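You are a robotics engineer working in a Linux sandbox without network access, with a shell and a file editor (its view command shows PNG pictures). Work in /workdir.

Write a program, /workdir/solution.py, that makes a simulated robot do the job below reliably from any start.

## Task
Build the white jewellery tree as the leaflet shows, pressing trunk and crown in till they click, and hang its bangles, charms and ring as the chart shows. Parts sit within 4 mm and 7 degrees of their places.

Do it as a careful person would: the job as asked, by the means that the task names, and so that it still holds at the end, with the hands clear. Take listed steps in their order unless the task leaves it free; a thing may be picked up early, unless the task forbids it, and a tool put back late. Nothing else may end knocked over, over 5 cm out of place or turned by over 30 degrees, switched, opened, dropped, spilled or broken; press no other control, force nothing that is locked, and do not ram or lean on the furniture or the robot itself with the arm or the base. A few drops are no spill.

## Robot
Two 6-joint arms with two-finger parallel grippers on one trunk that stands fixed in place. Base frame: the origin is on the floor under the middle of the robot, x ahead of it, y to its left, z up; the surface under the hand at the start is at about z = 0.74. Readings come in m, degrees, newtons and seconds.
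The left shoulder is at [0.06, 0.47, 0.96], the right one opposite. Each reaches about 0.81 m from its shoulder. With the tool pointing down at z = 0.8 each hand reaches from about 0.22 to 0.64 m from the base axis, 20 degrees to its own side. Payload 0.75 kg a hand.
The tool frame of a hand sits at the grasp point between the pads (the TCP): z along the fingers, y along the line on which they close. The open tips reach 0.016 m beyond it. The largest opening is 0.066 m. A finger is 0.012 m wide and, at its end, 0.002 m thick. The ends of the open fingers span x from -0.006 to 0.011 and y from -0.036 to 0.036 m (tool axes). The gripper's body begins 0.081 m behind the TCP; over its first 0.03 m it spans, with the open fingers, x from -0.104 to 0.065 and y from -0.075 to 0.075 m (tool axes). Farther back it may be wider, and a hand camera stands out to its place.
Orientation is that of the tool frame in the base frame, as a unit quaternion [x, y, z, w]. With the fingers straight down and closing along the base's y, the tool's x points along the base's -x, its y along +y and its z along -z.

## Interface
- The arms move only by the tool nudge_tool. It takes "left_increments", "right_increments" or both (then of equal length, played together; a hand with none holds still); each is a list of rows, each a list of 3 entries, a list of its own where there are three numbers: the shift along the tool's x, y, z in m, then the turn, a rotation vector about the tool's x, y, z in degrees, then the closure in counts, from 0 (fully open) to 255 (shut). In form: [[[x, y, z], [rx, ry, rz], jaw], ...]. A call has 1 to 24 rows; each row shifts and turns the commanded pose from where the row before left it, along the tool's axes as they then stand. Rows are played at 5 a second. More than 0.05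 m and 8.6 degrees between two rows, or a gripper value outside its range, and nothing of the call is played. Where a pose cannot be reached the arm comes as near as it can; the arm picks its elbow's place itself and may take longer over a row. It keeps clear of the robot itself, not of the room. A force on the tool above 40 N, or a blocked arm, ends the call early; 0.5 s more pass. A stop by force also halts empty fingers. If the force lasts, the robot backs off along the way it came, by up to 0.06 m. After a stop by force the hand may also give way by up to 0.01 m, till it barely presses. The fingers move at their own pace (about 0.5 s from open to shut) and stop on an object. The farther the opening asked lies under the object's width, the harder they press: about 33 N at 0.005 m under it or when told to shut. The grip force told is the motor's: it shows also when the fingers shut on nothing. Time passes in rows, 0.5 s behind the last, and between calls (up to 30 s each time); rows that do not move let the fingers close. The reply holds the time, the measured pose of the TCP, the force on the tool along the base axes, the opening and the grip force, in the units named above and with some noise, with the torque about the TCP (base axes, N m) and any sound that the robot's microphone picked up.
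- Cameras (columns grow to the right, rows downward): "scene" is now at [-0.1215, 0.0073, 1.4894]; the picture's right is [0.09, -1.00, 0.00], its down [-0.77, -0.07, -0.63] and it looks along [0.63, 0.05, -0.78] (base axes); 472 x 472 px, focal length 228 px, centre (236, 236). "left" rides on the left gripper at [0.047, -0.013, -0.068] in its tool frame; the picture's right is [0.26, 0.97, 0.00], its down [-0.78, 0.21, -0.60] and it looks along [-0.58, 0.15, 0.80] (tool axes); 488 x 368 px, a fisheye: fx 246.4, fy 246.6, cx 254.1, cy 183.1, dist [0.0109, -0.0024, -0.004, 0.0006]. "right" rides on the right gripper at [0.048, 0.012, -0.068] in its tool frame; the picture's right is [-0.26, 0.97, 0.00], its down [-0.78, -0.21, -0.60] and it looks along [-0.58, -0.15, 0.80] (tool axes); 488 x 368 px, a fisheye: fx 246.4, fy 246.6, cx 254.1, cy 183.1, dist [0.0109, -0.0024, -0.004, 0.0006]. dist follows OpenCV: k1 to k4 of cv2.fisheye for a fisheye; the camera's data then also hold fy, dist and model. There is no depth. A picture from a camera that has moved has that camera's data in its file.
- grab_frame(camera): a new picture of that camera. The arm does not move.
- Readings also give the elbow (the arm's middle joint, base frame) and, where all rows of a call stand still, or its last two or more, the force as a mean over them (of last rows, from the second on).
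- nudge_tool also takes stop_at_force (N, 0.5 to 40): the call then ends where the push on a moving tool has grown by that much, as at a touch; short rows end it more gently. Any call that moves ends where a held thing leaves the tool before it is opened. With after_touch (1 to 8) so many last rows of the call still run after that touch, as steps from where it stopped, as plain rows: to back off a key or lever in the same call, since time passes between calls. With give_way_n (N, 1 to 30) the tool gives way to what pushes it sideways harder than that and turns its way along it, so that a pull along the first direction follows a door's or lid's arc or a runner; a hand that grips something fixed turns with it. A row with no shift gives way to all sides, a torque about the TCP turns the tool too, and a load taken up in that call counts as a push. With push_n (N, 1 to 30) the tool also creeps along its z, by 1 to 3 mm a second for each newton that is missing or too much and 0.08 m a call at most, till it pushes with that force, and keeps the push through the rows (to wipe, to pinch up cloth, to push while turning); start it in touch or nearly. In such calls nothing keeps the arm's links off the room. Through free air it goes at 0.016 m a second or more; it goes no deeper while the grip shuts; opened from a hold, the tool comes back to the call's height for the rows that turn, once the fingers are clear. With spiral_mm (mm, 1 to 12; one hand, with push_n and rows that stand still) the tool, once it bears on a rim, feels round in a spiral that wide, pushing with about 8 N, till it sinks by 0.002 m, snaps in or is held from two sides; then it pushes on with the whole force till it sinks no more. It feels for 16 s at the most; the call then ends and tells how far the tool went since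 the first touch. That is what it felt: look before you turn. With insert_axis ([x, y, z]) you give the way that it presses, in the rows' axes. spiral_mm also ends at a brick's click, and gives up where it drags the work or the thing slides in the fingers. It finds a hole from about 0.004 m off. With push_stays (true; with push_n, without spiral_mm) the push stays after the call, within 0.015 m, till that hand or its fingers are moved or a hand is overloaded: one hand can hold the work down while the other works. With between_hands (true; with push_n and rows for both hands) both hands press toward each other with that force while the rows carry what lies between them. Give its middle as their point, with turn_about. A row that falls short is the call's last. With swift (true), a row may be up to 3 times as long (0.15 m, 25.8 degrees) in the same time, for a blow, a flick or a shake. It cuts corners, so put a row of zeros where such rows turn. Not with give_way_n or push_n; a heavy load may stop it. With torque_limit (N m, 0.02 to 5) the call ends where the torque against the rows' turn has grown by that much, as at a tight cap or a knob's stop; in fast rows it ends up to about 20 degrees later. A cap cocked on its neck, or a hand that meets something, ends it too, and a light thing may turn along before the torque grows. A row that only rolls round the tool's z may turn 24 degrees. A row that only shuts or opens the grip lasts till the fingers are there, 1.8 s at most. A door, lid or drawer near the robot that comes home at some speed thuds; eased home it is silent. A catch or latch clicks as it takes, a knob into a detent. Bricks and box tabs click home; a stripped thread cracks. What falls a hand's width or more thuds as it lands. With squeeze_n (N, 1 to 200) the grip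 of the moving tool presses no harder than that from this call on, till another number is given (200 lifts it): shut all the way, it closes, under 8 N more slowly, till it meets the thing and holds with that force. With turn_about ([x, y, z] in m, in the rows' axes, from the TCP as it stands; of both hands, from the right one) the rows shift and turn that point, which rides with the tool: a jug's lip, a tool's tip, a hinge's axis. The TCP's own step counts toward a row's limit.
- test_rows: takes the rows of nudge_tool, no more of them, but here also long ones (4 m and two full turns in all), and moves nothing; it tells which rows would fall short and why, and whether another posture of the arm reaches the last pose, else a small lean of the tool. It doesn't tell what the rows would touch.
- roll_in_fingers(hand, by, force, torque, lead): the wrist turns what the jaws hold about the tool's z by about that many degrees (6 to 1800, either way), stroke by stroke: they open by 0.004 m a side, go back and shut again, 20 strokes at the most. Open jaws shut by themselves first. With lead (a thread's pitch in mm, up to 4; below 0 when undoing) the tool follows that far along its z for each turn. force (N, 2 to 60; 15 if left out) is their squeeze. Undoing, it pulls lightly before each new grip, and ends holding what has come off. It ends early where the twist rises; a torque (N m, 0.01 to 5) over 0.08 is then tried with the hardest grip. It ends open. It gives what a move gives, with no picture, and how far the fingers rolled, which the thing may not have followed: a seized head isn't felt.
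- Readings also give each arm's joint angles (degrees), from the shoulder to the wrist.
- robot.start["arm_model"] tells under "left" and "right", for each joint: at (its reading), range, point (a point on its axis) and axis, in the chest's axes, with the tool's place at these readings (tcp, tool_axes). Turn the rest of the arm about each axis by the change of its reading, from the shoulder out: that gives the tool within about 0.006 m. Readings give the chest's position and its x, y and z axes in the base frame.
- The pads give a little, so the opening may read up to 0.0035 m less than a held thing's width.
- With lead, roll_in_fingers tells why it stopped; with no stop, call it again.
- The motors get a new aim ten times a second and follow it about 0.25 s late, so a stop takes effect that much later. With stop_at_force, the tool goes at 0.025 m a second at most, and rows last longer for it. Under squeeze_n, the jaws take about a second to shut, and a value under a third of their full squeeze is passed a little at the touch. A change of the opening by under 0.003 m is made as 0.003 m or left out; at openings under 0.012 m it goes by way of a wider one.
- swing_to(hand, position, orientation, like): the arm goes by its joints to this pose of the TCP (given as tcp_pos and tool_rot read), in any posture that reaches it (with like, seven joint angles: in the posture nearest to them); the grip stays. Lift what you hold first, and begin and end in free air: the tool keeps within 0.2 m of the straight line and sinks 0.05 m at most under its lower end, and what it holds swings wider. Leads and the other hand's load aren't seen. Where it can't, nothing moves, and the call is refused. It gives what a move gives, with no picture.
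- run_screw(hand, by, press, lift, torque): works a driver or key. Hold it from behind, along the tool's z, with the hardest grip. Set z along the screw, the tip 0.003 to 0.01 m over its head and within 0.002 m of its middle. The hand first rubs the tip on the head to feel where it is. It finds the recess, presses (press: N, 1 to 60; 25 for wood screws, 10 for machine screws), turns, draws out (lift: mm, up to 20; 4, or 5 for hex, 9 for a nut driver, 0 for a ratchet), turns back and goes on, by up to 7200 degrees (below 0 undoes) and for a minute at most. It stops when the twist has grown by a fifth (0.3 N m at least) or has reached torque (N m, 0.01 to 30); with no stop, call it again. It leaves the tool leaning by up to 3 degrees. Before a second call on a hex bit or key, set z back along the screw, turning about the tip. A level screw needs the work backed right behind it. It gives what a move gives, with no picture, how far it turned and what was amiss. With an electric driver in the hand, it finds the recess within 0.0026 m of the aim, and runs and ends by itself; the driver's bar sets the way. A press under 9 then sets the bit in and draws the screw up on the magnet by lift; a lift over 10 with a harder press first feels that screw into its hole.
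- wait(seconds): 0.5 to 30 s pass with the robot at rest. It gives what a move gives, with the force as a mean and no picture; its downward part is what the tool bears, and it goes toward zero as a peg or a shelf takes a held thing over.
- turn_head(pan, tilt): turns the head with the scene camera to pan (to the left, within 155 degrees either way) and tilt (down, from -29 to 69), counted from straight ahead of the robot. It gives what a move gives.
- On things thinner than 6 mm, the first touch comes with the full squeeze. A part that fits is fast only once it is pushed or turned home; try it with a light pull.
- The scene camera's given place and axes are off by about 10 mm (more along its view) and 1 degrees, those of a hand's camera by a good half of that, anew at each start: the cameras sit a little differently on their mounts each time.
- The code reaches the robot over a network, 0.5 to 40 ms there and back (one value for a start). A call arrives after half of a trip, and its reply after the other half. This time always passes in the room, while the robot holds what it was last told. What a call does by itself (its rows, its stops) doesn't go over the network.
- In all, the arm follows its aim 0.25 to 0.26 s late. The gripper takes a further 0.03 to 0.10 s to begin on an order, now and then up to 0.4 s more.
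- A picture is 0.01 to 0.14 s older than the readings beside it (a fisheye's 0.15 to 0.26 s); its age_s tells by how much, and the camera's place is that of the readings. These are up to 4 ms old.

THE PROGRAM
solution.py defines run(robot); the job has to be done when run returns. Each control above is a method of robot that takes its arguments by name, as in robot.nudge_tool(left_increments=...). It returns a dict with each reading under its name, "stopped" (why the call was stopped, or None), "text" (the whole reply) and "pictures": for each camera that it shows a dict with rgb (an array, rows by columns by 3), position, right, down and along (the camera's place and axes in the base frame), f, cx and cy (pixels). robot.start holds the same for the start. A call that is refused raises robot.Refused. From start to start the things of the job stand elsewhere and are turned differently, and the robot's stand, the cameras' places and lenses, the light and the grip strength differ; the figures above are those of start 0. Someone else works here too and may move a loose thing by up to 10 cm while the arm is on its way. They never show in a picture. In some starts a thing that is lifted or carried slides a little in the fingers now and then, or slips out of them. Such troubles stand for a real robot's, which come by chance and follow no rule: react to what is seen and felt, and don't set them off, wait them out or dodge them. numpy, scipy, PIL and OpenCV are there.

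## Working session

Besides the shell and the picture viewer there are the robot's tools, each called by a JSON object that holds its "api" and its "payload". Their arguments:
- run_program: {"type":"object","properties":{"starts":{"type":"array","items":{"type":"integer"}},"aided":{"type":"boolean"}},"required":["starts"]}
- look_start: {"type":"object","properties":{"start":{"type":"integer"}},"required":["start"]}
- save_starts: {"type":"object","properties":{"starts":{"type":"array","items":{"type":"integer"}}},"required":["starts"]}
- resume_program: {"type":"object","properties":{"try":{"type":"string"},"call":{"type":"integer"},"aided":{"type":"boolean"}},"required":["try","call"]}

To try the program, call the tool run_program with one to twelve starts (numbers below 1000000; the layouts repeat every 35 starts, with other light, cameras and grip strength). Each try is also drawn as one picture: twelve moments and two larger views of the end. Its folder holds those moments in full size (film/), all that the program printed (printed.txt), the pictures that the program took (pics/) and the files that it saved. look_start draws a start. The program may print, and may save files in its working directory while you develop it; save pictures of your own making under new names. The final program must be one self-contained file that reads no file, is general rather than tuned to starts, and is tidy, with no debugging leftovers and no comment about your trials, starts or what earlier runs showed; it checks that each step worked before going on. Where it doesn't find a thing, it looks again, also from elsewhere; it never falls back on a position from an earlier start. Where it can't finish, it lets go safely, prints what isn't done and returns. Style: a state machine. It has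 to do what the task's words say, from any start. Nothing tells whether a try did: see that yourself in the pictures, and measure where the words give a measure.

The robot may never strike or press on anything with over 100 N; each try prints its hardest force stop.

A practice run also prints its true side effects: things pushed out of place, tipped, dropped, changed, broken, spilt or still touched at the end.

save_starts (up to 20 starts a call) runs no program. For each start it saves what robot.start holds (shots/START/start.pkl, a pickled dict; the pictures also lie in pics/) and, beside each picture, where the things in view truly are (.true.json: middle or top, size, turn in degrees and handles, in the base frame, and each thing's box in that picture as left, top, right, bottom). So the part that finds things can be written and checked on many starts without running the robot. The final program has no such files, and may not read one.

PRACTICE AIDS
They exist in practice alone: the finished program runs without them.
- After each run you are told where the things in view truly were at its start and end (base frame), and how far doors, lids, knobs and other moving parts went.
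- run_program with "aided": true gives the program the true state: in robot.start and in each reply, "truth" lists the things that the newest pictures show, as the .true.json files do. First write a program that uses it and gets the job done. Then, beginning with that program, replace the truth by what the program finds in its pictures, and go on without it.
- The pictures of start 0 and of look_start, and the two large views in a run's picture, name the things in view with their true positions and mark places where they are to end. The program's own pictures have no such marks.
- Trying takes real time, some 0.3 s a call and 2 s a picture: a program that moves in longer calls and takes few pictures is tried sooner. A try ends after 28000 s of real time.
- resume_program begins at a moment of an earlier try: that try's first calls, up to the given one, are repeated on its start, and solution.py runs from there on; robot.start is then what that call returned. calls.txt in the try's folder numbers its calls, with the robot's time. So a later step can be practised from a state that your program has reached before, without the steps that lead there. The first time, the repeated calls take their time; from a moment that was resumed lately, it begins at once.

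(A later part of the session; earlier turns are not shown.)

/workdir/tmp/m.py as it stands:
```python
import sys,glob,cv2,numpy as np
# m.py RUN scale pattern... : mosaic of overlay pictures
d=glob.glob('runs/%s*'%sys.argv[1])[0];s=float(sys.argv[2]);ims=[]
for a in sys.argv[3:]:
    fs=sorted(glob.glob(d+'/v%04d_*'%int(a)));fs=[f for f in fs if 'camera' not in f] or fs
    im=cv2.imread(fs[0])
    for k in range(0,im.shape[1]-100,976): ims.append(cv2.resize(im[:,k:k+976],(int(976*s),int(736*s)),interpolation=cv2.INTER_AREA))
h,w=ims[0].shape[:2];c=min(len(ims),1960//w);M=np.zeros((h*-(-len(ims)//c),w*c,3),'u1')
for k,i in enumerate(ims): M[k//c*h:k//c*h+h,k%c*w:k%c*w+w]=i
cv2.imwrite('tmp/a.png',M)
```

```bash
cd /workdir; cat src/job.py
```

```text
# ---------------------------------------------------------------- the job

State = enum.Enum("State", "BEGIN SURVEY CHOOSE FIND PICK DRAW INSPECT HAND_OVER BRING INSERT PRESS HANG "
                           "RELEASE VERIFY RECOVER SET_DOWN REVIEW FINISH END")
MOST_SETBACKS, MOST_HANDOVERS, MOST_REVIEWS, MOST_ROUNDS = 8, 6, 8, 4


class Job:
    """The state machine. Each state is a method that gives the next state or raises a Setback.

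    BEGIN, SURVEY       find the tray, the signs and the loose parts
    CHOOSE, FIND        take the next part in the leaflet's order, and look at it closely
    PICK, DRAW          grip it, and lift it clear
    INSPECT, HAND_OVER  measure how it sits in the fingers, and change hands if need be
    BRING               carry it to its place, with the other hand's camera watching
    INSERT, PRESS       ease a peg into its socket, and press a catch home till it clicks
    HANG                thread a hoop onto its branch or spur
    RELEASE, VERIFY     let go, and see that the part sits
    RECOVER, SET_DOWN   after a setback: get clear and try anew, or lay the part on the mat
    REVIEW, FINISH      look the whole tree over, and take the hands away

    A reckoning that breaks down on what the cameras show counts as a setback too.
    """

    def __init__(self, robot):
        self.scene, self.state, self.failed = Scene(robot), State.BEGIN, None
        self.part = self.grasp = self.turn = self.hold = self.last_place = self.mouth = None
        self.setbacks = self.handovers = self.reviews = 0
        self.shunned, self.early, self.shaken, self.reviewed = [], False, False, False

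    def run(self):
        while self.state is not State.END:
            dev.checkpoint(self)
            try:
                self.state = getattr(self, self.state.name.lower())()
            except (Setback, ValueError, IndexError, cv2.error) as setback:
                dev.note("" if isinstance(setback, Setback) else "BUG " + traceback.format_exc())
                print(f"{self.state.name.lower()}: {setback}")
                dev.note("SETBACK", self.state.name, setback)
                self.setbacks += 1
                self.failed = self.failed if self.state is State.RECOVER else self.state
                self.state = State.RECOVER if self.setbacks < 2 * MOST_SETBACKS else State.END
        undone = [part.name for part in self.scene.parts if not part.placed]
        print("Not in place: " + ", ".join(undone) if undone else "The tree is built and hung.")

    # Getting to know the table

    def begin(self):
        scene = self.scene
        for arm in scene.arms:
            arm.ease()
            arm.travel([PARKED], stay=True)
        view = scene.picture("scene")
        if not find_tray(scene, view):
            scene.arms[0].call(scene.robot.turn_head, pan=(0, 15, -15)[self.setbacks % 3], tilt=50)
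            raise Setback("the tray is not in sight")
        dev.note("tray", scene.tray.T[:3, 3] * 1e3)
        view.set_balance(np.median(white_samples(view, scene.foot) + [np.ones(3)], 0))
        find_signs(scene, view)
        for arm in scene.arms:
            arm.travel([rad([0, 8 - 4 * self.setbacks, 90, 0, 92, 0])], stay=True)
            if not find_mount(scene, arm):
                raise Setback(f"the {arm.hand} camera does not show its fingers")
            dev.note("mount", twist(inv(MOUNT[arm.hand]) @ arm.mount) * U)
        for part in scene.parts:
            part.found = part.presume_in_slot(scene.tray)
        return State.SURVEY

    def survey(self):
        scene = self.scene
        box = scene.tray.T[:3, 3] + WORKTOP + OUTSKIRTS * (self.failed is State.SURVEY and self.setbacks > 1)
        views = scan(scene, box, 0.26)
        dev.note("views", len(views), [arm.balance for arm in scene.arms])
        if self.part:
            rebase(scene, views)
        for sign in scene.signs:
            refit(scene, views, sign.doubt((20, 12, 0), (0, 0, 7)))
        for part in scene.parts:
            least = part.least_share + 0.06 if part is self.part else part.least_share if part.peg else 0.19
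            if not part.placed:
                expected = part.found and part is not self.part or part.presume_in_slot(scene.tray)
                part.found = expected and refit(scene, views, part.doubt(1, 2), least) > 0
        hunt(scene, views, box)
        if self.part and not self.part.found:
            raise Setback(f"the {self.part.name} is nowhere to be seen")
        return State.FIND if self.part else State.CHOOSE

    # One part after the other

    def choose(self):
        """Take the next part in the leaflet's order, but first move aside any that it would shut in."""
        scene = self.scene
        self.setbacks, self.shunned, self.grasp, self.last_place = 0, [], None, None
        if scene.misfits > 2:
            rebase(scene)
        if self.shaken and self.reviews < MOST_REVIEWS:
            self.part = None
            return State.REVIEW
        waiting = [part for part in scene.parts if not part.placed and part.times_given_up < MOST_ROUNDS]
        for part in waiting:
            part.support, part.seat = part.home
        due = min((part for part in waiting if part.support is scene.foot or part.support.placed),
                  key=lambda part: max(part.times_given_up - 2 * bool(part.peg), 0), default=None)
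        shut_in = (part for part in waiting if due and due.peg and part is not due and part.found and not part.parent
                   and not part.times_given_up and part.middle[0] > scene.foot.T[0, 3] - 0.08
                   and any(Planner(scene, part, (), lenience).shut_in_by(due) for lenience in mm(0, 2.5)))
        self.part = next(shut_in, due)
        self.early = self.part is not due
        if self.part is None:
            return State.FINISH if self.reviewed or self.reviews >= MOST_REVIEWS else State.REVIEW
        self.reviewed = False
        return State.PICK if self.part.found and self.part.parent is scene.tray else State.FIND

    def find(self):
        part, arm = self.part, self.holder
        self.seek()
        if not arm:
            return State.PICK if part.found else State.SURVEY
        if not part.found:
            part.parent, part.local, part.found = arm.tool, inv(self.grasp["T"]), True
            return State.SET_DOWN
        self.note_hold(arm)
        return State.INSPECT

    def pick(self):
        part, self.handovers = self.part, 0
        for planner in map(self.planner, mm(0, 1.5, 3, 5)):
            part.support, part.seat = part.home
            choice = not self.early and planner.first_grasp() or planner.divert() and planner.first_grasp()
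            if choice:
                break
        else:
            self.setbacks += 3
            raise Setback(f"no hand can take the {part.name}")
        dev.note("plan", choice[0].hand, dev.cost, planner.lenience, "home" if part.homeward else part.seat[:3, 3] * 1e3)
        lifts, mouth = planner.lifts(), part.T[2, 3] if part.stands else None
        self.take(*choice)
        self.holder.way_out, self.mouth = [shifted(self.holder.tool.T, lift) for lift in lifts], mouth
        return State.DRAW

    def draw(self):
        """Bring the held part into free air. A peg is eased out of its socket, where it would jam."""
        part, arm = self.part, self.holder
        start, tip, moves = arm.tool.T, apply(part.local, -part.peg * EZ), [np.zeros(3)]
        while self.mouth and apply(arm.tool.T, tip)[2] < self.mouth + 0.001:
            if len(moves) > 7 and moves[-1][2] - moves[-8][2] < 0.002:
                if apply(arm.tool.T, tip)[2] > self.mouth - 0.006:
                    break
                part.attach(None)
                self.let_go(arm)
                raise Setback(f"the {part.name} does not come out")
            slow = len(moves) > 1 and moves[-1][2] - moves[-2][2] < 0.0015
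            arm.correct(shifted(start, moves[-1] * [-0.7, -0.7, 1] + 0.005 * EZ), tip, 0.001 * slow)
            moves.append(apply(arm.tool.T, tip) - apply(start, tip))
            dev.note("drawn", (apply(arm.tool.T, tip) - apply(start, tip)) * 1e3, "%.1f" % gap(start, arm.tool.T)[1], arm.reply[arm.hand + "_contact_force"])
        self.mouth = None
        arm.withdraw()
        dev.note("rose", (arm.tool.T - start)[:3, 3] * 1e3, arm.reply[arm.hand + "_contact_force"])
        return State.INSPECT

    def inspect(self):
        """Hold the part up to the other hand's camera, to see just how it sits in the fingers."""
        scene, part, arm = self.scene, self.part, self.holder
        sights = part.telling_sights()
        scene.move(arm, self.planner(0).showing_place(arm, sights))
        scene.take_post(arm.other, part.marks, 0.13,
                        lambda lines: 7 * np.arccos((lines @ part.T[:3, :3] @ sights.T).max(1)) + lines[:, 2])
        self.check_hold(slip=3, unsure=part.hides_turn)
        self.note_hold(arm)
        dev.note("place cost %.1f" % self.placing_cost())
        return State.BRING if self.placing_cost() < 25 + 5 * max(self.handovers - 2, 0) else State.HAND_OVER

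    def hand_over(self):
        scene, giver = self.scene, self.holder
        self.handovers += 1
        _, grasp, joints = self.planner(0.001).passing(giver, present_grasp(giver)[0])
        if not joints or self.handovers > MOST_HANDOVERS:
            self.handovers, homeward = MOST_HANDOVERS - 2, self.part.homeward
            if self.placing_cost() < 60 or self.planner(0.003).divert() and self.placing_cost() < 60:
                return State.BRING
            return State.INSPECT if homeward and not self.part.homeward else State.SET_DOWN
        dev.note("pass", "%.1f" % _, *deg(joints).round())
        scene.move(giver, joints[0])
        self.take(giver.other, grasp, joints[1])
        self.let_go(giver)
        return State.INSPECT

    def bring(self):
        scene, part, arm = self.scene, self.part, self.holder
        _, form, q = self.planner(0.003).placing(arm, present_grasp(arm))
        self.turn = inv(part.goal) @ form[0]
        first = self.tool_for(part.way[0])
        scene.move(arm, arm.follow([blend(self.tool_for(part.way[-1]), first, s) for s in (0.3, 0.6, 1)], q[0])[-1])
        own, across = unit(part.goal[:3, 3] - arm.camera()[:3, 3]), arm.tool.T[:3, 1] * (not part.peg)
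        stops = part.goal[:3, 3] + part.way @ part.support.T[:3, :3].T + 0.004 * EZ
        points = np.vstack([np.resize(stops, (18, 3)), part.marks])
        tools = [self.tool_for(offset) for a, b in itertools.pairwise(part.way[::-1]) for offset in (a, (a + b) / 2)]
        coming = arm.follow(tools + [backed(tools[0], back) for back in (STANDOFF / 2, STANDOFF)])
        whim = 5 * unit(random.normal(size=3)) * (self.setbacks > 0)

        def dislike(sights):
            return (5 * np.abs(sights[:, :2] @ unit(own[:2])) + 6 * np.abs(sights[:, 2] + 0.45)
                    + 4 * (1 - np.abs(sights @ across)) + sights @ whim)

        scene.take_post(arm.other, points, 0.11 if part.peg else 0.15, dislike, 0, coming)
        return State.INSERT if part.peg else State.HANG

    def insert(self):
        part, arm = self.part, self.holder
        arm.heard_click, arm.way_out, heights, tip = False, [arm.tool.T], [], -part.peg * EZ
        for step in range(40):
            self.check_approach()
            *aside, height = self.offset()
            depth, tilt = part.peg - height, gap(part.T, part.goal @ self.turn)[1]
            dev.note("at", self.offset() * 1e3, "tilt %.1f" % tilt, arm.reply[arm.hand + "_contact_force"][2], arm.urge[1])
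            balks = sum(earlier - height < 0.0008 for earlier in heights)
            over = norm(aside) < (0.005 if depth > 0.004 else 0.003)
            self.mouth = part.goal[2, 3] if over and depth > 0 else None
            if over and height < (0.009 if part.clicks else np.interp(balks, (0, 3), (0.001, part.free_fall))):
                return State.PRESS if part.clicks else State.RELEASE
            if balks > 6 + 3 * (depth > 0.004) or step > 24 and depth < 0.0015:
                break
            if depth < -0.006 or not over or depth < 0.001 and (norm(aside) > 0.002 or tilt > 3):
                arm.settle(self.tool_for((part.peg + 0.0035) * EZ), 0.0013, apply(part.T, tip))
                heights = []
                continue
            if depth < 0.003:
                aim = self.tool_for((height - 0.002) * EZ, part.trial_twists[balks])
            else:
                aim = shifted(blend(arm.tool.T, self.tool_for(height * EZ), 0.5), -0.003 * EZ)
            stir = (0.0013 + 0.0003 * min(balks, 3)) * (0.0002 < depth < 0.003 or balks > 0)
            arm.correct(aim, apply(part.local, tip), stir, firm=bool(depth > 0.001 or balks))
            heights += [height] * bool(depth > -0.0025)
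        raise Setback(f"the {part.name} does not go in")

    def press(self):
        part, arm = self.part, self.holder
        for force in range(2, 36, 4):
            if arm.heard_click:
                return State.RELEASE
            arm.push(self.tool_for(max(self.offset()[2] - 0.004, 0) * EZ), -min(force, 30) * part.support.T[:3, 2])
            dev.note("pushed", force, self.offset() * 1e3, arm.reply[arm.hand + "_contact_force"], arm.opening)
        arm.rest()
        self.check_approach()
        if self.offset()[2] > 0.0008:
            raise Setback(f"the {part.name} does not click")
        return State.RELEASE

    def hang(self):
        part, arm = self.part, self.holder
        for k, offset in enumerate(part.way):
            self.check_approach()
            dev.note("at", self.offset() * 1e3)
            if k or norm(self.offset() - offset) > part.slack:
                arm.way_out.insert(0, arm.tool.T)
                within = min(part.slack, 0.002) if k == len(part.way) - 1 else part.slack
                arm.glide(self.tool_for(offset), within, part.T[:3, 3], pace=0.007)
        return State.RELEASE

    def release(self):
        part, arm = self.part, self.holder
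        arm.rest()
        part.attach(part.support)
        self.let_go(arm)
        turns = self.turn @ part.symmetries
        part.local = part.seat @ turns[np.trace(turns, axis1=1, axis2=2).argmax()]
        return State.VERIFY

    def verify(self):
        scene, part = self.scene, self.part
        part.doubt(*((1.5, 3) if part.peg else (4, 8)))
        if not scene.watch(part, *scene.arms) or not part.sits():
            self.seek()
        dev.note("VERIFY", part.name, part.found, part.sits(), self.offset() * 1e3, twist(inv(part.nearest_turn(part.goal)) @ part.T) * U)
        if not part.found or part.homeward and not part.sits():
            raise Setback(f"the {part.name} does not sit in its place")
        part.placed = part.homeward
        part.times_given_up += not (part.homeward or self.early)
        return State.CHOOSE

    # When something has gone wrong, and at the end

    def recover(self):
        scene, part, holder = self.scene, self.part, self.holder
        if holder:
            holder.rest(3)
            if holder.opening < 0.3 * self.grasp["width"] - 0.0005:
                holder.held, part.found, self.last_place, self.mouth = None, False, part.middle, None
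        if self.failed in (State.DRAW, State.INSERT, State.PRESS, State.HANG):
            self.shunned.append(self.grasp["T"])
        if self.holder and self.mouth:
            self.draw()
        for arm in scene.arms:
            if arm.jaw == 255 and not arm.held:
                arm.set_jaws(arm.opening + JAW_SLACK)
            arm.withdraw()
            if arm.heard_fall:
                arm.heard_fall, self.shaken, scene.misfits = False, True, 3
        spent = self.setbacks >= MOST_SETBACKS
        if part is None:
            return State.FINISH if spent else self.failed
        if scene.misfits > 2 or self.setbacks == 3:
            rebase(scene)
        if self.holder:
            if spent or self.setbacks % 3 == 0:
                return State.SET_DOWN if spent else State.HAND_OVER
            return State.FIND if self.failed is State.INSPECT else State.INSPECT
        part.times_given_up += spent
        if spent:
            return State.CHOOSE
        return State.SURVEY if self.failed is State.PICK and self.setbacks in (4, 5) else State.FIND

    def set_down(self):
        part, arm = self.part, self.holder
        joints = self.planner(0).resting_place(arm)
        if joints is None:
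            raise Setback(f"there is no room to put the {part.name} down")
        self.scene.move(arm, joints)
        arm.way_out = [arm.tool.T]
        arm.glide(shifted(arm.tool.T, -LIFT), pace=0.007)
        part.attach(None)
        self.let_go(arm, shifted(arm.tool.T, LIFT))
        raise Setback(f"the {part.name} had to be put down")

    def review(self):
        scene, views = self.scene, []
        self.reviews += 1
        for arm, height in itertools.product(scene.arms, (0.05, 0.15, 0.25)):
            points = scene.foot.T[:3, 3] + grid(mm(-50, 50), SIDE[arm.hand] * mm(0, -70, -140), height + mm(-50, 50))
            if scene.take_post(arm, points, 0.22, lambda sights: 6 * np.abs(sights[:, 2] + 0.3) - 3 * sights[:, 0]):
                views.append(scene.look(arm))
        amiss = []
        for part in [part for part in scene.parts if part.placed and not part.clicks]:
            plainly_right = refit(scene, views, part.doubt(1.5, 3), part.least_share) and part.sits()
            if not (plainly_right or examine(scene, part) and part.sits()):
                amiss.append(part)
            dev.note("REVIEW", part.name, part.found, part.sits(), twist(inv(part.nearest_turn(part.goal)) @ part.T) * U)
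        for part in amiss:
            part.placed = False
            if any(other.placed and other.support is part and other not in amiss for other in scene.parts):
                part.times_given_up = MOST_ROUNDS
        self.shaken, self.reviewed = False, True
        return State.CHOOSE

    def finish(self):
        for arm in self.scene.arms:
            self.scene.move(arm, PARKED)
        return State.END

    # Steps that the states share

    @property
    def holder(self):
        return self.scene.holder

    def planner(self, lenience):
        return Planner(self.scene, self.part, self.shunned, lenience)

    def placing_cost(self):
        return self.planner(0.003).placing(self.holder, present_grasp(self.holder))[0][0]

    def tool_for(self, offset, twisted=0):
        """The tool pose that holds the part at an offset from its place."""
        part = self.part
        return shifted(part.goal @ self.turn @ yawed(0, twisted), part.support.T[:3, :3] @ offset) @ inv(part.local)

    def offset(self):
        """How far the part, or the tip of its peg, is from its place, in the support's axes."""
        part = self.part
        return (apply(part.T, -part.peg * EZ) - apply(part.goal, -part.peg * EZ)) @ part.support.T[:3, :3]

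    def seek(self):
        """Look closely at the part; if it is not there, look all around that place."""
        scene, part = self.scene, self.part
        place, self.last_place = part.middle if part.found else self.last_place, None
        if not (part.found and examine(scene, part)) and place is not None:
            box = place + ([[-0.09], [0.09]] if self.holder else [[-0.13, -0.13, TABLE - place[2]], mm(130, 130, 30)])
            hunt(scene, scan(scene, box, 0.2), box)
            part.found = part.found and examine(scene, part)

    def note_hold(self, arm):
        self.part.attach(arm.tool)
        arm.held, arm.other.held, arm.way_out, self.hold = self.part, None, [], self.part.local

    def check_hold(self, beside=(), slip=1, unsure=False):
        """Measure the part in the hand, with both cameras. It turns about the closing axis, but hardly moves otherwise.

        An unsure part may also have any turn about its own axis.
        """
        part, pinch = self.part, self.holder.tool.T @ pose(PINCH)
        swivel = rotvec((part.local @ inv(self.hold))[:3, :3]) * EY
        part.local = pose(PINCH, rot(swivel)) @ pose(-PINCH) @ self.hold
        part.doubt(0, (0, 0, 60 * unsure)).loosen(*slip * np.array([(0.6, 0.35, 0.6), (1, 1.8, 1)]), pinch)
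        for support in beside:
            support.loosen(0.15, 0.3 * (support is not self.scene.foot), support.T)
        starts = np.outer(rad([-36, -18, 18, 36] * unsure), np.r_[0, 0, 0, EZ])
        if not self.scene.watch(part, *self.scene.arms, beside=beside, starts=starts, stray=2 + 6 / slip):
            raise Setback(f"the {part.name} is not seen in the hand")
        slid = twist(pose(-PINCH) @ part.local @ inv(self.hold) @ pose(PINCH))
        dev.note("slid", slid * U)
        if norm(slid[:3]) > 0.0025 or norm(slid[3::2]) > rad(5):
            self.hold = part.local

    def check_approach(self):
        """Measure the held part against its support."""
        part, arm = self.part, self.holder
        self.check_hold(beside=[part.support] * part.homeward)
        if part.homeward and part.support.share < 0.2:
            self.scene.misfits += 2
            raise Setback(f"the place of the {part.name} is not seen")
        last = self.tool_for(part.way[-1])
        if self.scene.space(arm, part, alone=True).hand_room(last[None], arm.opening)[0] < -0.003:
            raise Setback(f"the {part.name} has turned too far in the fingers")

    def widest(self, arm, tool, width):
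        """The widest opening for which there is room at a grasp."""
        tools, part = np.array([backed(tool, back) for back in (0, 0.015, 0.03)]), self.part
        openings = np.minimum(width + JAW_SLACK + mm(0, 6, 14), FULL_OPENING)
        room = np.array([[space.hand_room(tools, opening).min() for opening in openings]
                         for space in (self.scene.space(arm, part), Space(arm, part.beads, []))])
        return openings[(room >= np.minimum(room[:, :1], 0.008) - 0.0005).all(0)].max()

    def take(self, arm, grasp, q):
        scene, part = self.scene, self.part
        try:
            arm.set_jaws(self.widest(arm, part.T @ grasp["T"], grasp["width"]), rest=0)
            scene.move(arm, arm.follow([backed(part.T @ grasp["T"], back) for back in (0.025, STANDOFF)], q)[-1])
            planned, arm.way_out = part.T @ grasp["T"], [arm.tool.T]
            for back, within in ((0.02, 0.003), (0, 0.0015)):
                if self.holder:
                    self.check_hold()
                seen = self.holder or scene.watch(part.loosen(1, 1), arm)
                lay_flat(scene, part)
                target = part.T @ grasp["T"]
                if not seen or max(np.divide(gap(planned, target), (0.008, 10))) > 1:
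                    raise Setback(f"the {part.name} is not where it was")
                arm.glide(backed(target, back), within, pace=0.008)
            arm.set_jaws(0, rest=0)
            arm.rest(4)
            dev.note("grip", arm.hand, arm.opening, grasp["width"], arm.reply[arm.hand + "_grip_force"], apply(grasp["T"], mm(3, 0, 9)) * 1e3)
            if not 0.5 * grasp["width"] - 0.0012 < arm.opening < grasp["width"] + 0.004:
                raise Setback(f"the fingers have missed the {part.name}")
        except Setback:
            self.shunned.append(grasp["T"])
            raise
        self.grasp = grasp
        self.note_hold(arm)

    def let_go(self, arm, clear=None):
        arm.held = self.mouth = None
        arm.set_jaws(self.widest(arm, arm.tool.T, arm.opening + 0.002), rest=2)
        arm.way_out = self.planner(0).way_back(arm) if clear is None else [clear]
        arm.withdraw()


def run(robot):
    Job(robot).run()
```

```bash
cd /workdir && cat src/arm.py
```

```text
# ------------------------------------------------------------------ an arm

class Setback(Exception):
    """A step has not worked; the state machine decides how to go on."""


LEVERS = np.array([0.65, 0.65, 0.45, 0.15, 0.2, 0.08])
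LADEN_LEVERS = np.maximum(LEVERS, 0.2)
PARKED = rad([-6, -20, 95, 0, 80, 0])
URGE, STRAIGHT_WRIST = rad([0.04, 0.15, 0.15]), rad(6)
STIFFNESS = np.array([250, 190, 420, 60, 60, 20])


def friction_lead(q, heading=0):
    """How far the aims of the three big joints have to lead them: they sag and drag the more, the more they bear."""
    fore = q[1] + q[2]
    hand_reach = np.sin(fore) * np.cos(q[4]) + np.cos(fore) * np.sin(q[4]) * np.cos(q[3])
    reach = np.sin(q[1] + UPPER_LEAN), np.sin(fore), hand_reach
    load = np.array([[0, 0, 0], [0.52, 0.36, 0.12], [0, 0.75, 0.25]]) @ reach
    sag, drag = load * [0, 1.81, 0.49] + [0, 0.13, 0], np.abs(load) * [0, 1.12, 0.27] + [0.15, 0.38, 0.3]
    return rad(np.r_[heading * drag - sag, 0, 0, 0])


class Arm:
    """Drives one arm, and learns from its camera where the tool truly is.

    The errors are those of the arm's stand (6), of its joint readings (6), of the tool
    in the present posture (6) and of the camera's mount (6), kept by a Kalman filter.
    """

    PLAY = slice(12, 18)
    SPREAD = np.r_[mm(15, 15, 3), rad([0.4, 0.4, 0.6]), rad([1, 1, 1, 2.5, 2, 2.5]),
                   mm(0.5, 0.5, 0.5), rad([0.15] * 3), mm(0.3, 0.5, 0.3), rad([0.2] * 3)]

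    def __init__(self, robot, hand):
        self.robot, self.hand, self.gripper = robot, hand, Gripper(hand)
        self.errors, self.cov = np.zeros(24), np.diag(self.SPREAD ** 2)
        self.mount, self.field, self.whites = MOUNT[hand], None, [np.ones(3)] * 3
        self.tool, self.other, self.held, self.jaw = Node(np.eye(4)), None, None, 0
        self.q = read_joints(hand, robot.start)
        self.aim, self.heading, self.urge, self.way_out = self.q.copy(), np.zeros(3), np.zeros(3), []
        self.heard_click = self.heard_fall = False
        self.read(robot.start)

    @property
    def balance(self):
        return np.median(self.whites, 0)

    # What the readings mean

    def read(self, reply):
        q = read_joints(self.hand, reply)
        fade = np.ones(24)
        fade[self.PLAY] = 0.98 * math.exp(-norm(q - self.q) / 0.8)
        self.errors *= fade
        self.cov = self.cov * np.outer(fade, fade) + np.diag((1 - fade ** 2) * self.SPREAD ** 2)
        self.q, self.reply, self.opening = q, reply, reply[self.hand + "_opening"]
        self.tool.local = self.tool_at(q)

    def _stand(self, errors):
        return pose(SHOULDER[self.hand]) @ untwist(errors) @ pose(-SHOULDER[self.hand])

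    def tool_at(self, q, errors=None):
        errors = self.errors if errors is None else errors
        return self._stand(errors) @ forward(self.hand, q + errors[6:12]) @ untwist(errors[self.PLAY])

    def camera(self, errors=None):
        errors = self.errors if errors is None else errors
        return self.tool_at(self.q, errors) @ untwist(errors[18:]) @ self.mount

    def camera_slopes(self):
        back = inv(self.camera())
        return np.array([twist(back @ self.camera(self.errors + step)) / 1e-5 for step in 1e-5 * np.eye(24)]).T

    def camera_node(self):
        node, slopes = Node(self.camera()), self.camera_slopes()
        node.cov = slopes @ self.cov @ slopes.T
        return node

    def learn(self, seen):
        """Take in the camera pose that a picture has shown, fitted with camera_node as its prior."""
        for _ in range(2):
            slopes = self.camera_slopes()
            expected = slopes @ self.cov @ slopes.T
            gain = self.cov @ slopes.T @ np.linalg.inv(expected)
            self.errors += gain @ twist(inv(self.camera()) @ seen.T)
        values, vectors = np.linalg.eigh(self.cov - gain @ (expected - seen.cov) @ gain.T)
        self.cov = vectors * np.maximum(values, 1e-9) @ vectors.T
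        self.tool.local = self.tool_at(self.q)

    def solve(self, T):
        """Joint readings of both postures for true tool poses, and their room to the limits."""
        q, room = postures(self.hand, inv(self._stand(self.errors)) @ T @ inv(untwist(self.errors[self.PLAY])))
        return q - self.errors[6:12], room

    def follow(self, poses, like=None):
        """The joint path through tool poses, keeping the present posture or a given one."""
        path = [self.q if like is None else like]
        for choices in self.solve(np.array(poses))[0]:
            choices = path[-1] + (choices - path[-1] + np.pi) % (2 * np.pi) - np.pi
            path.append(choices[norm(choices - path[-1], axis=1).argmin()])
        return path[1:]

    def links(self, q):
        """Beads that fill the forearm and the wrist."""
        elbow, wrist, _, T = chain(self.hand, q + self.errors[6:12])
        centres = np.stack([elbow + s * (wrist - elbow) for s in np.linspace(0, 1, 8)]
                           + [wrist + 0.035 * T[..., :3, 2]], -2)
        return np.concatenate([apply(self._stand(self.errors), centres), np.full(centres.shape[:-1] + (1,), 0.055)], -1)

    def beads(self, q=None):
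        q, hand = self.q if q is None else q, self.gripper.beads(self.opening)
        return np.vstack([np.c_[apply(self.tool_at(q), hand[:, :3]), hand[:, 3] + 0.002], self.links(q)])

    # Moving

    def call(self, control, **arguments):
        try:
            reply = control(**arguments)
        except self.robot.Refused as refusal:
            raise Setback(f"a move of the {self.hand} arm was refused: {refusal}") from None
        self.read(reply)
        self.other.read(reply)
        sounds = str(reply.get("heard"))
        self.heard_click |= "snap" in sounds or "click" in sounds
        if "thud" in sounds:
            self.heard_fall = True
            self.ease()
            raise Setback("something has fallen")
        return reply

    def nudge(self, rows):
        return self.call(self.robot.nudge_tool, **{self.hand + "_increments": rows})

    def still(self, count):
        return [[[0, 0, 0], [0, 0, 0], self.jaw]] * count

    def swing(self, aim):
        T = forward(self.hand, aim)
        reply = self.call(self.robot.swing_to, hand=self.hand, position=T[:3, 3].tolist(),
                          orientation=Rotation.from_matrix(T[:3, :3]).as_quat().tolist(),
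                          like=np.insert(deg(aim), 2, 0).tolist())
        self.aim = np.array(aim)
        return reply

    def ease(self):
        """Command the pose at which the arm stays where it is without pressing."""
        self.heading = np.zeros(3)
        self.swing(self.q + friction_lead(self.q))

    def rest(self, rows=1):
        """Take the lead off the joints, so that the arm neither presses nor creeps."""
        self.heading = np.zeros(3)
        self.play([self.q + friction_lead(self.q)], rows)

    def play(self, aims, rest=0):
        """Command joint aims in turn: by rows, but by swings where the wrist passes through straight."""
        rows, skipped = [], 0
        for k, aim in enumerate(aims):
            may_skip = skipped < 3 and np.abs(aim - self.aim).max() < rad(18) and k < len(aims) - 1
            if may_skip and abs(aim[4]) < STRAIGHT_WRIST:
                skipped += 1
            elif skipped or aim[4] * self.aim[4] < 0:
                self._send(rows)
                self._check(self.swing(aim))
                rows, skipped = [], 0
            else:
                distance, angle = gap(forward(self.hand, self.aim), forward(self.hand, aim))
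                poses = forward(self.hand, np.linspace(self.aim, aim, 2 + int(max(distance / 0.046, angle / 8))))
                steps = [twist(inv(A) @ B) for A, B in itertools.pairwise(poses)]
                rows += [[step[:3].tolist(), deg(step[3:]).tolist(), self.jaw] for step in steps]
                self.aim = np.array(aim)
        self._send(rows + self.still(rest))
        distance, angle = gap(forward(self.hand, self.aim), forward(self.hand, self.q))
        if distance > 0.1 or angle > 12 or abs(self.aim[3] - self.q[3]) > rad(90):
            self.ease()
            raise Setback(f"the {self.hand} arm has not followed its path")

    def _send(self, rows):
        for first in range(0, len(rows), 24):
            self._check(self.nudge(rows[first:first + 24]))

    def _check(self, reply):
        if reply["stopped"] or "out of reach" in reply["text"]:
            self.ease()
            raise Setback(reply["stopped"] or f"the {self.hand} arm has fallen short")

    def travel(self, path, pace=0.035, stay=False):
        """Go through joint waypoints, leading each big joint by what its friction takes.

        An arm that is to stay gives up that lead at the end, for it would creep on.
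        """
        aims, last, turned = [], self.q, self.q[:3]
        for a, b in itertools.pairwise([self.q] + list(path)):
            distance, angle = np.sum([gap(*pair) for pair in itertools.pairwise(self.tool_at(np.linspace(a, b, 5)))], 0)
            count = 1 + int(max(distance / pace, angle / 7.5, deg(np.abs(b - a).max()) / 12))
            for q in np.linspace(a, b, count + 1)[1:]:
                moved = np.abs(q[:3] - turned) > rad(0.1)
                heading = np.where(moved, np.sign(q[:3] - turned), self.heading)
                if heading[1] != self.heading[1] and not stay:
                    aims.append(last + friction_lead(last, 0.7 * heading))
                aims.append(q + friction_lead(q, heading))
                self.heading, turned, last = heading, np.where(moved, q[:3], turned), q
        self.urge, self.heading = np.zeros(3), self.heading * (not stay)
        self.play(aims + [aims[-1], last + friction_lead(last)] * stay, rest=1 + stay)
        dev.note("stay" if stay else "travel", self.hand, deg(q), deg(self.q - q), heading, deg(aims[-1] - q)[:3], "miss %.1f" % (1e3 * gap(self.tool_at(last), self.tool.T)[0]))
        self._expect(gap(self.tool_at(last), self.tool.T)[0] < (0.02 if stay else 0.01))

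    def _expect(self, arrived):
        if not arrived:
            self.rest()
            raise Setback(f"the {self.hand} arm is held up")

    def _miss(self, target, point):
        T = self.tool.T
        return np.r_[apply(target, point) - apply(T, point), 0.035 * rotvec(target[:3, :3] @ T[:3, :3].T)]

    def correct(self, target, point, stir=0, firm=False):
        """One small step that brings a point of the tool's frame to where a target pose puts it.

        The shoulder and elbow are rough when they turn back, so the wrist stands in where it can;
        a firm step is made from the shoulder. Stirring, the point also goes once round a small level circle.
        """
        miss, J = self._miss(target, point), jacobian(self.hand, self.q + self.errors[6:12])
        J = np.vstack([J[:3] + cross(J[3:].T, self.tool.T[:3, :3] @ point).T, 0.035 * J[3:]])
        options = []
        for shoulder, elbow in itertools.product((0, 1)[firm:], (0, 1)):
            A = J * [1, shoulder, elbow, 1, 1, 1]
            step = np.linalg.solve(A.T @ A + 5e-5 * np.eye(6), A.T @ miss)
            reversals = np.sum((np.sign(step[1:3]) != self.heading[1:]) * [shoulder, elbow])
            options.append((norm(A @ step - miss) + 5e-4 * reversals + 1e-4 * (shoulder + elbow), step))
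        step = min(options, key=lambda option: option[0])[1]
        before, lead, driven = self.q, (self.aim - self.q) * [1, 1, 1, 0.6, 0.6, 0.6], np.abs(step[:3]) > rad(0.02)
        usual = friction_lead(self.q, np.sign(step[:3]))
        for j in np.flatnonzero(driven):
            if np.sign(step[j]) != self.heading[j]:
                self.heading[j], self.urge[j] = np.sign(step[j]), 0
                lead[j] += 0.85 * (usual[j] - lead[j])
            else:
                lead[j] = usual[j] + self.heading[j] * self.urge[j] * URGE[j]
        A = J * [1, 0, 0, 1, 1, 1] * np.c_[[1, 1, 0.5, 1, 1, 1]]
        circle = stir * compass(6)[:6 * bool(stir)] @ np.linalg.solve(A.T @ A + 3e-3 * np.eye(6), A[:3].T).T
        self.play(self.q + step + lead + np.vstack([circle, np.zeros(6)]), rest=1)
        progress = (self.q - before)[:3] * self.heading / (np.abs(step[:3]) + 1e-9)
        self.urge = np.clip(self.urge + driven * ((progress < 0.3) - 3 * (progress > 0.7)), 0, 8)
        dev.note("settle", self.hand, miss * 1e3, "step", deg(step[:3]), "got", deg(self.q - before)[:3], "lead", deg(self.aim - self.q), self.urge)

    def settle(self, target, within=0.001, point=None, tries=5):
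        """Correct until a point that rides with the tool is where the target pose puts it."""
        point = np.zeros(3) if point is None else apply(inv(self.tool.T), point)
        for _ in range(tries):
            if norm(self._miss(target, point).reshape(2, 3), axis=1).max() < within:
                break
            self.correct(target, point)
        self._expect(norm(self._miss(target, point)[:3]) < within + 0.004)

    def glide(self, target, within=None, point=None, pace=0.012):
        """Move the tool in a straight line; with a tolerance, settle there."""
        start = self.tool.T
        count = 1 + int(gap(start, target)[0] / pace)
        self.travel(self.follow([blend(start, target, (k + 1) / count) for k in range(count)]), 1.2 * pace)
        if within:
            self.settle(target, within, point)

    def withdraw(self):
        """Go through the tool poses that lead from close quarters back into free air."""
        while self.way_out:
            self.glide(self.way_out.pop(0), pace=0.007)
            if not self.way_out:
                self.rest()

    def push(self, target, force):
        """Aim at a tool pose, with each joint wound up by its share of a force."""
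        q = self.follow([target])[0]
        lead = jacobian(self.hand, q)[:3].T @ force / STIFFNESS
        self.heading = np.sign(q - self.q)[:3]
        share = np.clip((q - self.q)[:3] / rad(0.3), -1, 1)
        share[1] = self.heading[1] = 1
        self.play([q + lead + friction_lead(q, share)], rest=1)

    def set_jaws(self, opening, rest=3):
        self.jaw = int(np.clip(round(255 * (1 - opening / FULL_OPENING)), 0, 255))
        if rest:
            self.nudge(self.still(rest))


# --------------------------------------------------------------- free space

class Space:
    """What one arm has to keep clear of: beads, boxes and the table. A load is to stay near the haven."""

    FAR = 0.03

    def __init__(self, arm, beads, boxes, load=None, haven=None):
        self.arm, self.beads, self.boxes, self.haven = arm, beads, boxes, haven
        self.load = np.zeros((0, 4)) if load is None else load
        groups = [beads[beads[:, 3] < 0.005], beads[(beads[:, 3] >= 0.005) & (beads[:, 3] < 0.02)],
                  beads[beads[:, 3] >= 0.02]]
        self.trees = [(cKDTree(group[:, :3]), np.r_[group[:, 3], 0]) for group in groups if len(group)]

    def from_boxes(self, points):
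        distance = points[..., 2] - TABLE
        for back, half, top in self.boxes:
            low = points[..., 2] < top + 0.09
            out = np.abs(apply(back, points[low])) - half
            distance[low] = np.minimum(distance[low], largest(out))
        return distance

    def from_solids(self, points, within=0.0):
        distance = self.from_boxes(points)
        for tree, sizes in self.trees:
            nearest, index = tree.query(points, distance_upper_bound=within + sizes.max() + self.FAR)
            distance = np.minimum(distance, nearest - sizes[index])
        return distance

    def around(self, points, radii):
        """The least room around each set of beads."""
        return (self.from_solids(points, np.max(radii)) - radii).min(-1)

    def hand_room(self, tools, opening):
        """The room around the gripper at each of some tool poses."""
        room, hand = [], self.arm.gripper.beads(opening)
        for T in np.array_split(tools, 1 + len(tools) // 200):
            least = (self.from_boxes(apply_each(T, hand[:, :3])) - hand[:, 3]).min(1)
            axes = T[:, :3, :3]
            local = np.float32(self.beads[:, :3]) @ np.float32(axes) - np.float32(T[:, None, :3, 3] @ axes)
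            out = np.abs(local - np.float32([-0.023, 0, -0.075])) - np.float32([0.093, 0.078, 0.094])
            i, k = np.nonzero(largest(out) < self.beads[:, 3] + self.FAR)
            np.minimum.at(least, i, self.arm.gripper.distance(local[i, k], opening) - self.beads[k, 3])
            room.append(least)
        return np.minimum(np.concatenate(room), self.FAR)

    def room(self, q, opening=None):
        """The room around the arm, the gripper and its load in each of some postures."""
        if not len(q):
            return np.zeros(0)
        tools, links = self.arm.tool_at(q), self.arm.links(q)
        room = np.minimum(self.hand_room(tools, self.arm.opening if opening is None else opening),
                          self.around(links[..., :3], links[..., 3]))
        if len(self.load):
            room = np.minimum(room, self.around(apply_each(tools, self.load[:, :3]), self.load[:, 3]))
        return room

    def blocks(self, eye, points):
        """Which points cannot be seen from the eye."""
        rays, centres = points - eye, self.beads[:, :3] - eye
        ahead = centres @ unit(rays).T
        along = np.clip(ahead, 0, norm(rays, axis=1) - 0.014)
        hit = along * (2 * ahead - along) > np.c_[dot(centres, centres) - (self.beads[:, 3] + 0.003) ** 2]
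        return hit.any(0) | (self.from_boxes(eye + np.linspace(0.1, 0.95, 18)[:, None, None] * rays) < 0).any(0)

    def route(self, goal):
        """Joint waypoints to a goal; None where there is no way."""
        return Route(self, goal).waypoints()


class Route:
    """The search for a way through a space. With a load, it is to be short and low, over the tray."""

    MARGIN = 0.025

    def __init__(self, space, goal):
        self.space, self.ends, self.margin = space, np.array([space.arm.q, goal]), self.MARGIN
        self.end_room, self.laden = np.maximum(space.room(self.ends), 0), len(space.load) > 0
        self.brink = min(-0.11, self.carried(self.ends)[:, 0].min() - 0.015) if self.laden else None

    def carried(self, q):
        """Where the load is, from the haven, in each of some postures."""
        tools = self.space.arm.tool_at(q)
        return tools[..., :3, :3] @ self.space.load[:, :3].mean(0) + tools[..., :3, 3] - self.space.haven

    def peril(self, q):
        """How badly a fall of the load could end, in each of some postures."""
        return 0.08 + np.maximum(np.abs(self.carried(q)) - (0.09, 0.3, 0.13), 0) @ (2, 1, 1)

    def toil(self, stops):
        """The peril along the way through some stops, each of which may be a batch of postures."""
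        q = np.concatenate([np.linspace(a, b, 5) for a, b in itertools.pairwise(np.broadcast_arrays(*stops))])
        return (norm(np.diff(q, axis=0) * LADEN_LEVERS, axis=-1) * self.peril((q[1:] + q[:-1]) / 2)).sum(0)

    def free(self, q):
        """Which postures have room enough; near the ends, less will do."""
        near_ends = self.end_room - 0.002 + 8 * self.margin * norm((q[:, None] - self.ends) * LEVERS, axis=2)
        safe = not self.laden or self.carried(q)[:, 0] > self.brink + 20 * min(self.margin - self.MARGIN, 0)
        return safe & (self.space.room(q) > np.minimum(self.margin, near_ends.min(1)))

    def advance(self, a, b):
        """The farthest free posture on the line from a to b."""
        line = np.linspace(a, b, 2 + int(norm((b - a) * LEVERS) / 0.012))
        for chunk in np.array_split(line[1:], 1 + len(line) // 24):
            for q, free in zip(chunk, self.free(chunk)):
                if not free:
                    return a
                a = q
        return b

    def way_clear(self, q):
        """Small steps from a posture out to where there is ample room."""
        way, room = [q], self.space.room(q[None])[0]
        while room < self.MARGIN + 0.001 and len(way) < 15:
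            steps = np.clip(way[-1] + 0.01 * unit(random.normal(size=(60, 6))) / LEVERS, JOINT_LOW, JOINT_HIGH)
            rooms = self.space.room(steps)
            if rooms.max() < room + 0.0003:
                break
            way, room = way + [steps[rooms.argmax()]], rooms.max()
        return way

    def explore(self, tries):
        """A way from end to end, found by two random trees, or None. The margin shrinks as the tries go on."""
        trees, (start, goal) = [[self.way_clear(q)] for q in self.ends], self.ends
        for k in range(tries):
            self.margin, ways = np.interp(k, (100, 500), (self.MARGIN, 0.007)), [None, None]
            count = max(6 - k // 8, 1) if self.laden else 1
            detours = rad(random.normal([-8, -25, 8, 0, 0, 0], [20, 18, 25, 30, 35, 35], (count, 6)))
            targets = start + random.uniform(-0.1, 1.1) * (goal - start) + random.uniform(0.3, 1.6) * detours
            targets = np.clip(targets, JOINT_LOW, JOINT_HIGH)
            target = targets[(self.peril(targets) - self.free(targets)).argmin() if count > 1 else 0]
            for side in (k % 2, 1 - k % 2):
                way = trees[side][norm((np.array([way[-1] for way in trees[side]]) - target) * LEVERS, axis=1).argmin()]
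                target = self.advance(way[-1], target)
                ways[side] = way + [target]
                if target is not way[-1]:
                    trees[side].append(ways[side])
            if ways[0][-1] is ways[1][-1]:
                return self.shortened(ways[0] + ways[1][-2::-1])
        return None

    def shortened(self, way):
        stops, way = [q for a, b in itertools.pairwise(way) for q in np.linspace(a, b, 4)[1:]], way[:1]
        while stops:
            skip = next(k for k in reversed(range(len(stops))) if not k or self.advance(way[-1], stops[k]) is stops[k])
            way, stops = way + [stops[skip]], stops[skip + 1:]
        return way

    def lowered(self, way):
        """Shift the stops of a way, and add a few, where that lessens its peril and leaves ample room."""
        self.margin = Space.FAR - 0.001
        for _ in range(40):
            k = random.integers(len(way) - 1)
            stretch = way[k:k + (2 if len(way) < 5 and random.uniform() < 0.3 else 3)]
            a, b = stretch[0], stretch[-1]
            old = stretch[1] if len(stretch) > 2 else (a + b) / 2
            inward = random.uniform(-0.2, 1, (100, 6)) * ((a + b) / 2 - old)
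            aside = 0.1 * norm((b - a) * LEVERS) * random.normal(size=(100, 6)) / LEVERS
            news = np.clip(old + random.uniform(0, 1, (100, 1)) * (inward + aside), JOINT_LOW + 0.05, JOINT_HIGH - 0.05)
            worthwhile = (0.01 if len(stretch) > 2 else 0.04) * self.toil(way)
            gains = self.toil(stretch) - self.toil([a, news, b]) - worthwhile
            news = news[np.argsort(-gains)[:np.sum(gains > 0)]][::1 + np.sum(gains > 0) // 12]
            for new in news[self.free(news)][:3] if len(news) else ():
                if self.advance(a, new) is new and self.advance(new, b) is b:
                    way[k:k + len(stretch)] = a, new, b
                    break
        return way

    def waypoints(self):
        start, goal = way = list(self.ends)
        if self.advance(start, goal) is not goal:
            way = self.explore(600)
            for _ in range(3 if way and self.laden else 0):
                way = min(way, self.explore(40) or way, key=self.toil)
        return way and (self.lowered(way) if self.laden else way)[1:]
```

```bash
cd /workdir && sed -n 1,140p runs/028_start112/calls.txt | cut -c1-150; ls runs/028_start112 runs/028_start112/film
```

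```text
1 0.9 s swing_to
2 3.6 s nudge_tool
3 4.3 s swing_to
4 8.4 s nudge_tool
5 8.4 s grab_frame
6 11.9 s nudge_tool
7 13.4 s nudge_tool
8 13.4 s grab_frame
9 14.9 s nudge_tool
10 14.9 s grab_frame
11 16.5 s nudge_tool
12 16.5 s grab_frame
13 19.8 s nudge_tool
14 21.3 s nudge_tool
15 21.3 s grab_frame
16 22.8 s nudge_tool
17 22.8 s grab_frame
18 24.3 s nudge_tool
19 24.3 s grab_frame
20 28.0 s nudge_tool
21 28.0 s grab_frame
22 32.4 s nudge_tool
23 32.4 s grab_frame
24 34.6 s nudge_tool
25 34.6 s grab_frame
26 40.1 s nudge_tool
27 40.1 s grab_frame
28 45.5 s nudge_tool
29 47.4 s nudge_tool
30 47.5 s grab_frame
31 50.9 s nudge_tool
32 50.9 s grab_frame
33 54.9 s nudge_tool
34 54.9 s grab_frame
35 60.3 s nudge_tool
36 63.8 s nudge_tool
37 63.8 s grab_frame
38 67.8 s nudge_tool
39 67.8 s grab_frame
40 70.3 s nudge_tool
41 70.3 s grab_frame
42 73.8 s nudge_tool
43 73.8 s grab_frame
44 79.2 s nudge_tool
45 82.7 s nudge_tool
46 82.7 s grab_frame
47 88.1 s nudge_tool
48 90.2 s nudge_tool
49 90.2 s grab_frame
50 93.8 s nudge_tool
51 93.8 s grab_frame
52 96.8 s nudge_tool
53 96.8 s grab_frame
54 101.0 s nudge_tool
55 101.0 s grab_frame
56 104.6 s nudge_tool
57 104.6 s grab_frame
58 126.5 s nudge_tool
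59 126.5 s grab_frame
60 132.1 s nudge_tool
61 135.8 s nudge_tool
62 135.8 s grab_frame
63 138.8 s nudge_tool
64 138.8 s grab_frame
65 152.7 s nudge_tool
66 153.7 s swing_to
67 157.4 s nudge_tool
68 157.4 s grab_frame
69 159.2 s nudge_tool
70 159.2 s grab_frame
71 160.7 s nudge_tool
72 161.6 s nudge_tool
73 162.5 s nudge_tool
74 163.4 s nudge_tool
75 164.3 s nudge_tool
76 165.2 s nudge_tool
77 166.1 s nudge_tool
78 168.4 s nudge_tool
79 169.3 s nudge_tool
80 172.1 s nudge_tool
81 173.1 s swing_to
82 177.8 s nudge_tool
83 179.1 s nudge_tool
84 179.1 s grab_frame
85 181.8 s nudge_tool
86 181.8 s grab_frame
87 184.9 s nudge_tool
88 184.9 s grab_frame
89 198.1 s nudge_tool
90 199.1 s swing_to
91 203.0 s nudge_tool
92 203.0 s grab_frame
93 204.9 s nudge_tool
94 204.9 s grab_frame
95 206.4 s nudge_tool
96 207.3 s nudge_tool
97 208.2 s nudge_tool
98 209.1 s nudge_tool
99 210.0 s nudge_tool
100 210.9 s nudge_tool
101 211.8 s nudge_tool
102 214.1 s nudge_tool
103 215.0 s nudge_tool
104 217.7 s nudge_tool
105 218.8 s swing_to
106 222.7 s nudge_tool
107 224.8 s nudge_tool
108 224.8 s grab_frame
109 230.2 s nudge_tool
110 233.9 s nudge_tool
111 233.9 s grab_frame
112 236.6 s nudge_tool
113 236.6 s grab_frame
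114 252.6 s nudge_tool
115 254.9 s nudge_tool
116 254.9 s grab_frame
117 256.8 s nudge_tool
118 256.8 s grab_frame
119 258.3 s nudge_tool
120 259.2 s nudge_tool
121 260.1 s nudge_tool
122 261.1 s nudge_tool
123 262.0 s nudge_tool
124 262.9 s nudge_tool
125 263.8 s nudge_tool
126 266.3 s nudge_tool
127 267.2 s nudge_tool
128 271.8 s nudge_tool
129 273.1 s nudge_tool
130 273.1 s grab_frame
131 278.6 s nudge_tool
132 283.9 s nudge_tool
133 284.6 s nudge_tool
134 284.6 s grab_frame
135 289.2 s nudge_tool
136 289.2 s grab_frame
137 292.1 s nudge_tool
138 292.1 s grab_frame
139 298.2 s nudge_tool
140 300.1 s nudge_tool
runs/028_start112:
calls.txt
film
film.png
pics
printed.txt
solution.py

runs/028_start112/film:
00_0s.png
01_46s.png
02_162s.png
03_266s.png
04_545s.png
05_861s.png
06_1188s.png
07_1470s.png
08_2001s.png
09_2462s.png
10_3194s.png
11_3532s.png
```

```bash
cd /workdir && cat tmp/z.py | head -30; echo ----; cat tmp/m.py | head -30; ls runs/028_start112/pics | sort -n | head -150 | tr '\n' ' '
```

```text
import sys,glob,cv2,numpy as np
# z.py RUN n:x,y,half ...   zoomed raw crops
d=glob.glob('runs/%s*'%sys.argv[1])[0];ims=[]
for a in sys.argv[2:]:
    n,*r=a.split(':');im=np.load(glob.glob(d+'/p*_%04d_*.npy'%int(n))[0])[...,::-1]
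    if r:
        x,y,h=eval(r[0]);im=cv2.resize(cv2.getRectSubPix(im,(2*h,2*h),(x,y)),(480,480),interpolation=cv2.INTER_CUBIC)
    else: im=cv2.resize(im,(640,480),interpolation=cv2.INTER_CUBIC)
    cv2.putText(im,n,(3,20),0,.6,(0,255,255),2);ims.append(im)
w=max(i.shape[1] for i in ims);c=min(len(ims),1950//w);M=np.zeros((480*-(-len(ims)//c),w*c,3),'u1')
for k,i in enumerate(ims): M[k//c*480:k//c*480+480,k%c*w:k%c*w+i.shape[1]]=i
cv2.imwrite('tmp/a.png',M)
----
000_left.json 000_left.png 000_right.json 000_right.png 000_scene.json 000_scene.png 006_scene.json 006_scene.png 010_left.json 010_left.png 012_left.json 012_left.png 014_left.json 014_left.png 018_right.json 018_right.png 020_right.json 020_right.png 022_right.json 022_right.png 025_left.json 025_left.png 027_left.json 027_left.png 030_left.json 030_left.png 033_left.json 033_left.png 037_left.json 037_left.png 040_left.json 040_left.png 042_left.json 042_left.png 046_left.json 046_left.png 049_right.json 049_right.png 051_right.json 051_right.png 054_right.json 054_right.png 058_right.json 058_right.png 062_right.json 062_right.png 065_right.json 065_right.png 067_right.json 067_right.png 070_right.json 070_right.png 072_right.json 072_right.png 075_left.json 075_left.png 079_left.json 079_left.png 081_left.json 081_left.png 086_left.json 086_left.png 088_left.json 088_left.png 104_left.json 104_left.png 107_left.json 107_left.png 109_left.json 109_left.png 114_left.json 114_left.png 116_left.json 116_left.png 132_left.json 132_left.png 135_left.json 135_left.png 138_left.json 138_left.png 142_left.json 142_left.png 144_left.json 144_left.png 157_left.json 157_left.png 162_left.json 162_left.png 164_left.json 164_left.png 166_right.json 166_right.png 170_left.json 170_left.png 172_left.json 172_left.png 176_left.json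 176_left.png 181_left.json 181_left.png 183_left.json 183_left.png 196_left.json 196_left.png 198_left.json 198_left.png 200_left.json 200_left.png 202_left.json 202_left.png 206_left.json 206_left.png 208_left.json 208_left.png 210_left.json 210_left.png 212_left.json 212_left.png 214_left.json 214_left.png 217_left.json 217_left.png 219_right.json 219_right.png 221_right.json 221_right.png 223_right.json 223_right.png 225_right.json 225_right.png 227_right.json 227_right.png 230_right.json 230_right.png 233_right.json 233_right.png 236_right.json 236_right.png 238_right.json 238_right.png 242_left.json 242_left.png 244_left.json 244_left.png 246_left.json 246_left.png 250_left.json 250_left.png 252_left.json 252_left.png cat: tmp/m.py: No such file or directory
```

View /workdir/runs/028_start112/film/02_162s.png

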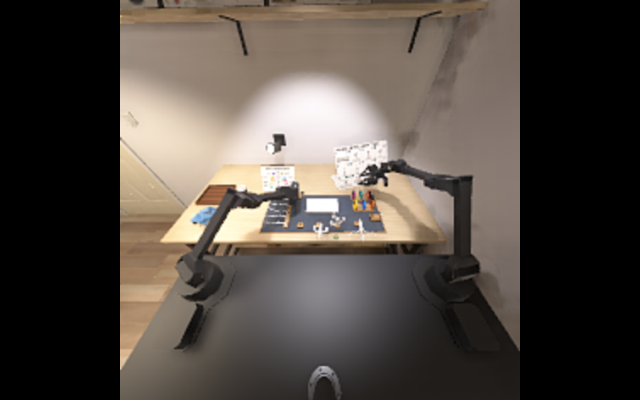

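```bash
cd /workdir && cat > tmp/m.py <<'E'
import sys,glob,cv2,numpy as np
# m.py RUN scale n.. : mosaic of the run's own pics
d=glob.glob('runs/%s*'%sys.argv[1])[0];s=float(sys.argv[2]);ims=[]
for a in sys.argv[3:]:
    f=glob.glob(d+'/pics/%03d_*.png'%int(a))[0];im=cv2.resize(cv2.imread(f),None,fx=s,fy=s,interpolation=cv2.INTER_CUBIC)
    cv2.putText(im,f.split('/')[-1][:-4],(3,20),0,.6,(0,255,255),2);ims.append(im)
w=max(i.shape[1] for i in ims);h=max(i.shape[0] for i in ims);c=min(len(ims),2000//w);M=np.zeros((h*-(-len(ims)//c),w*c,3),'u1')
for k,i in enumerate(ims): M[k//c*h:k//c*h+i.shape[0],k%c*w:k%c*w+i.shape[1]]=i
cv2.imwrite('tmp/a.png',M)
E
python3 tmp/m.py 028_start112 1.3 81 86 88 107 109 116
```

```text
(no output)
```

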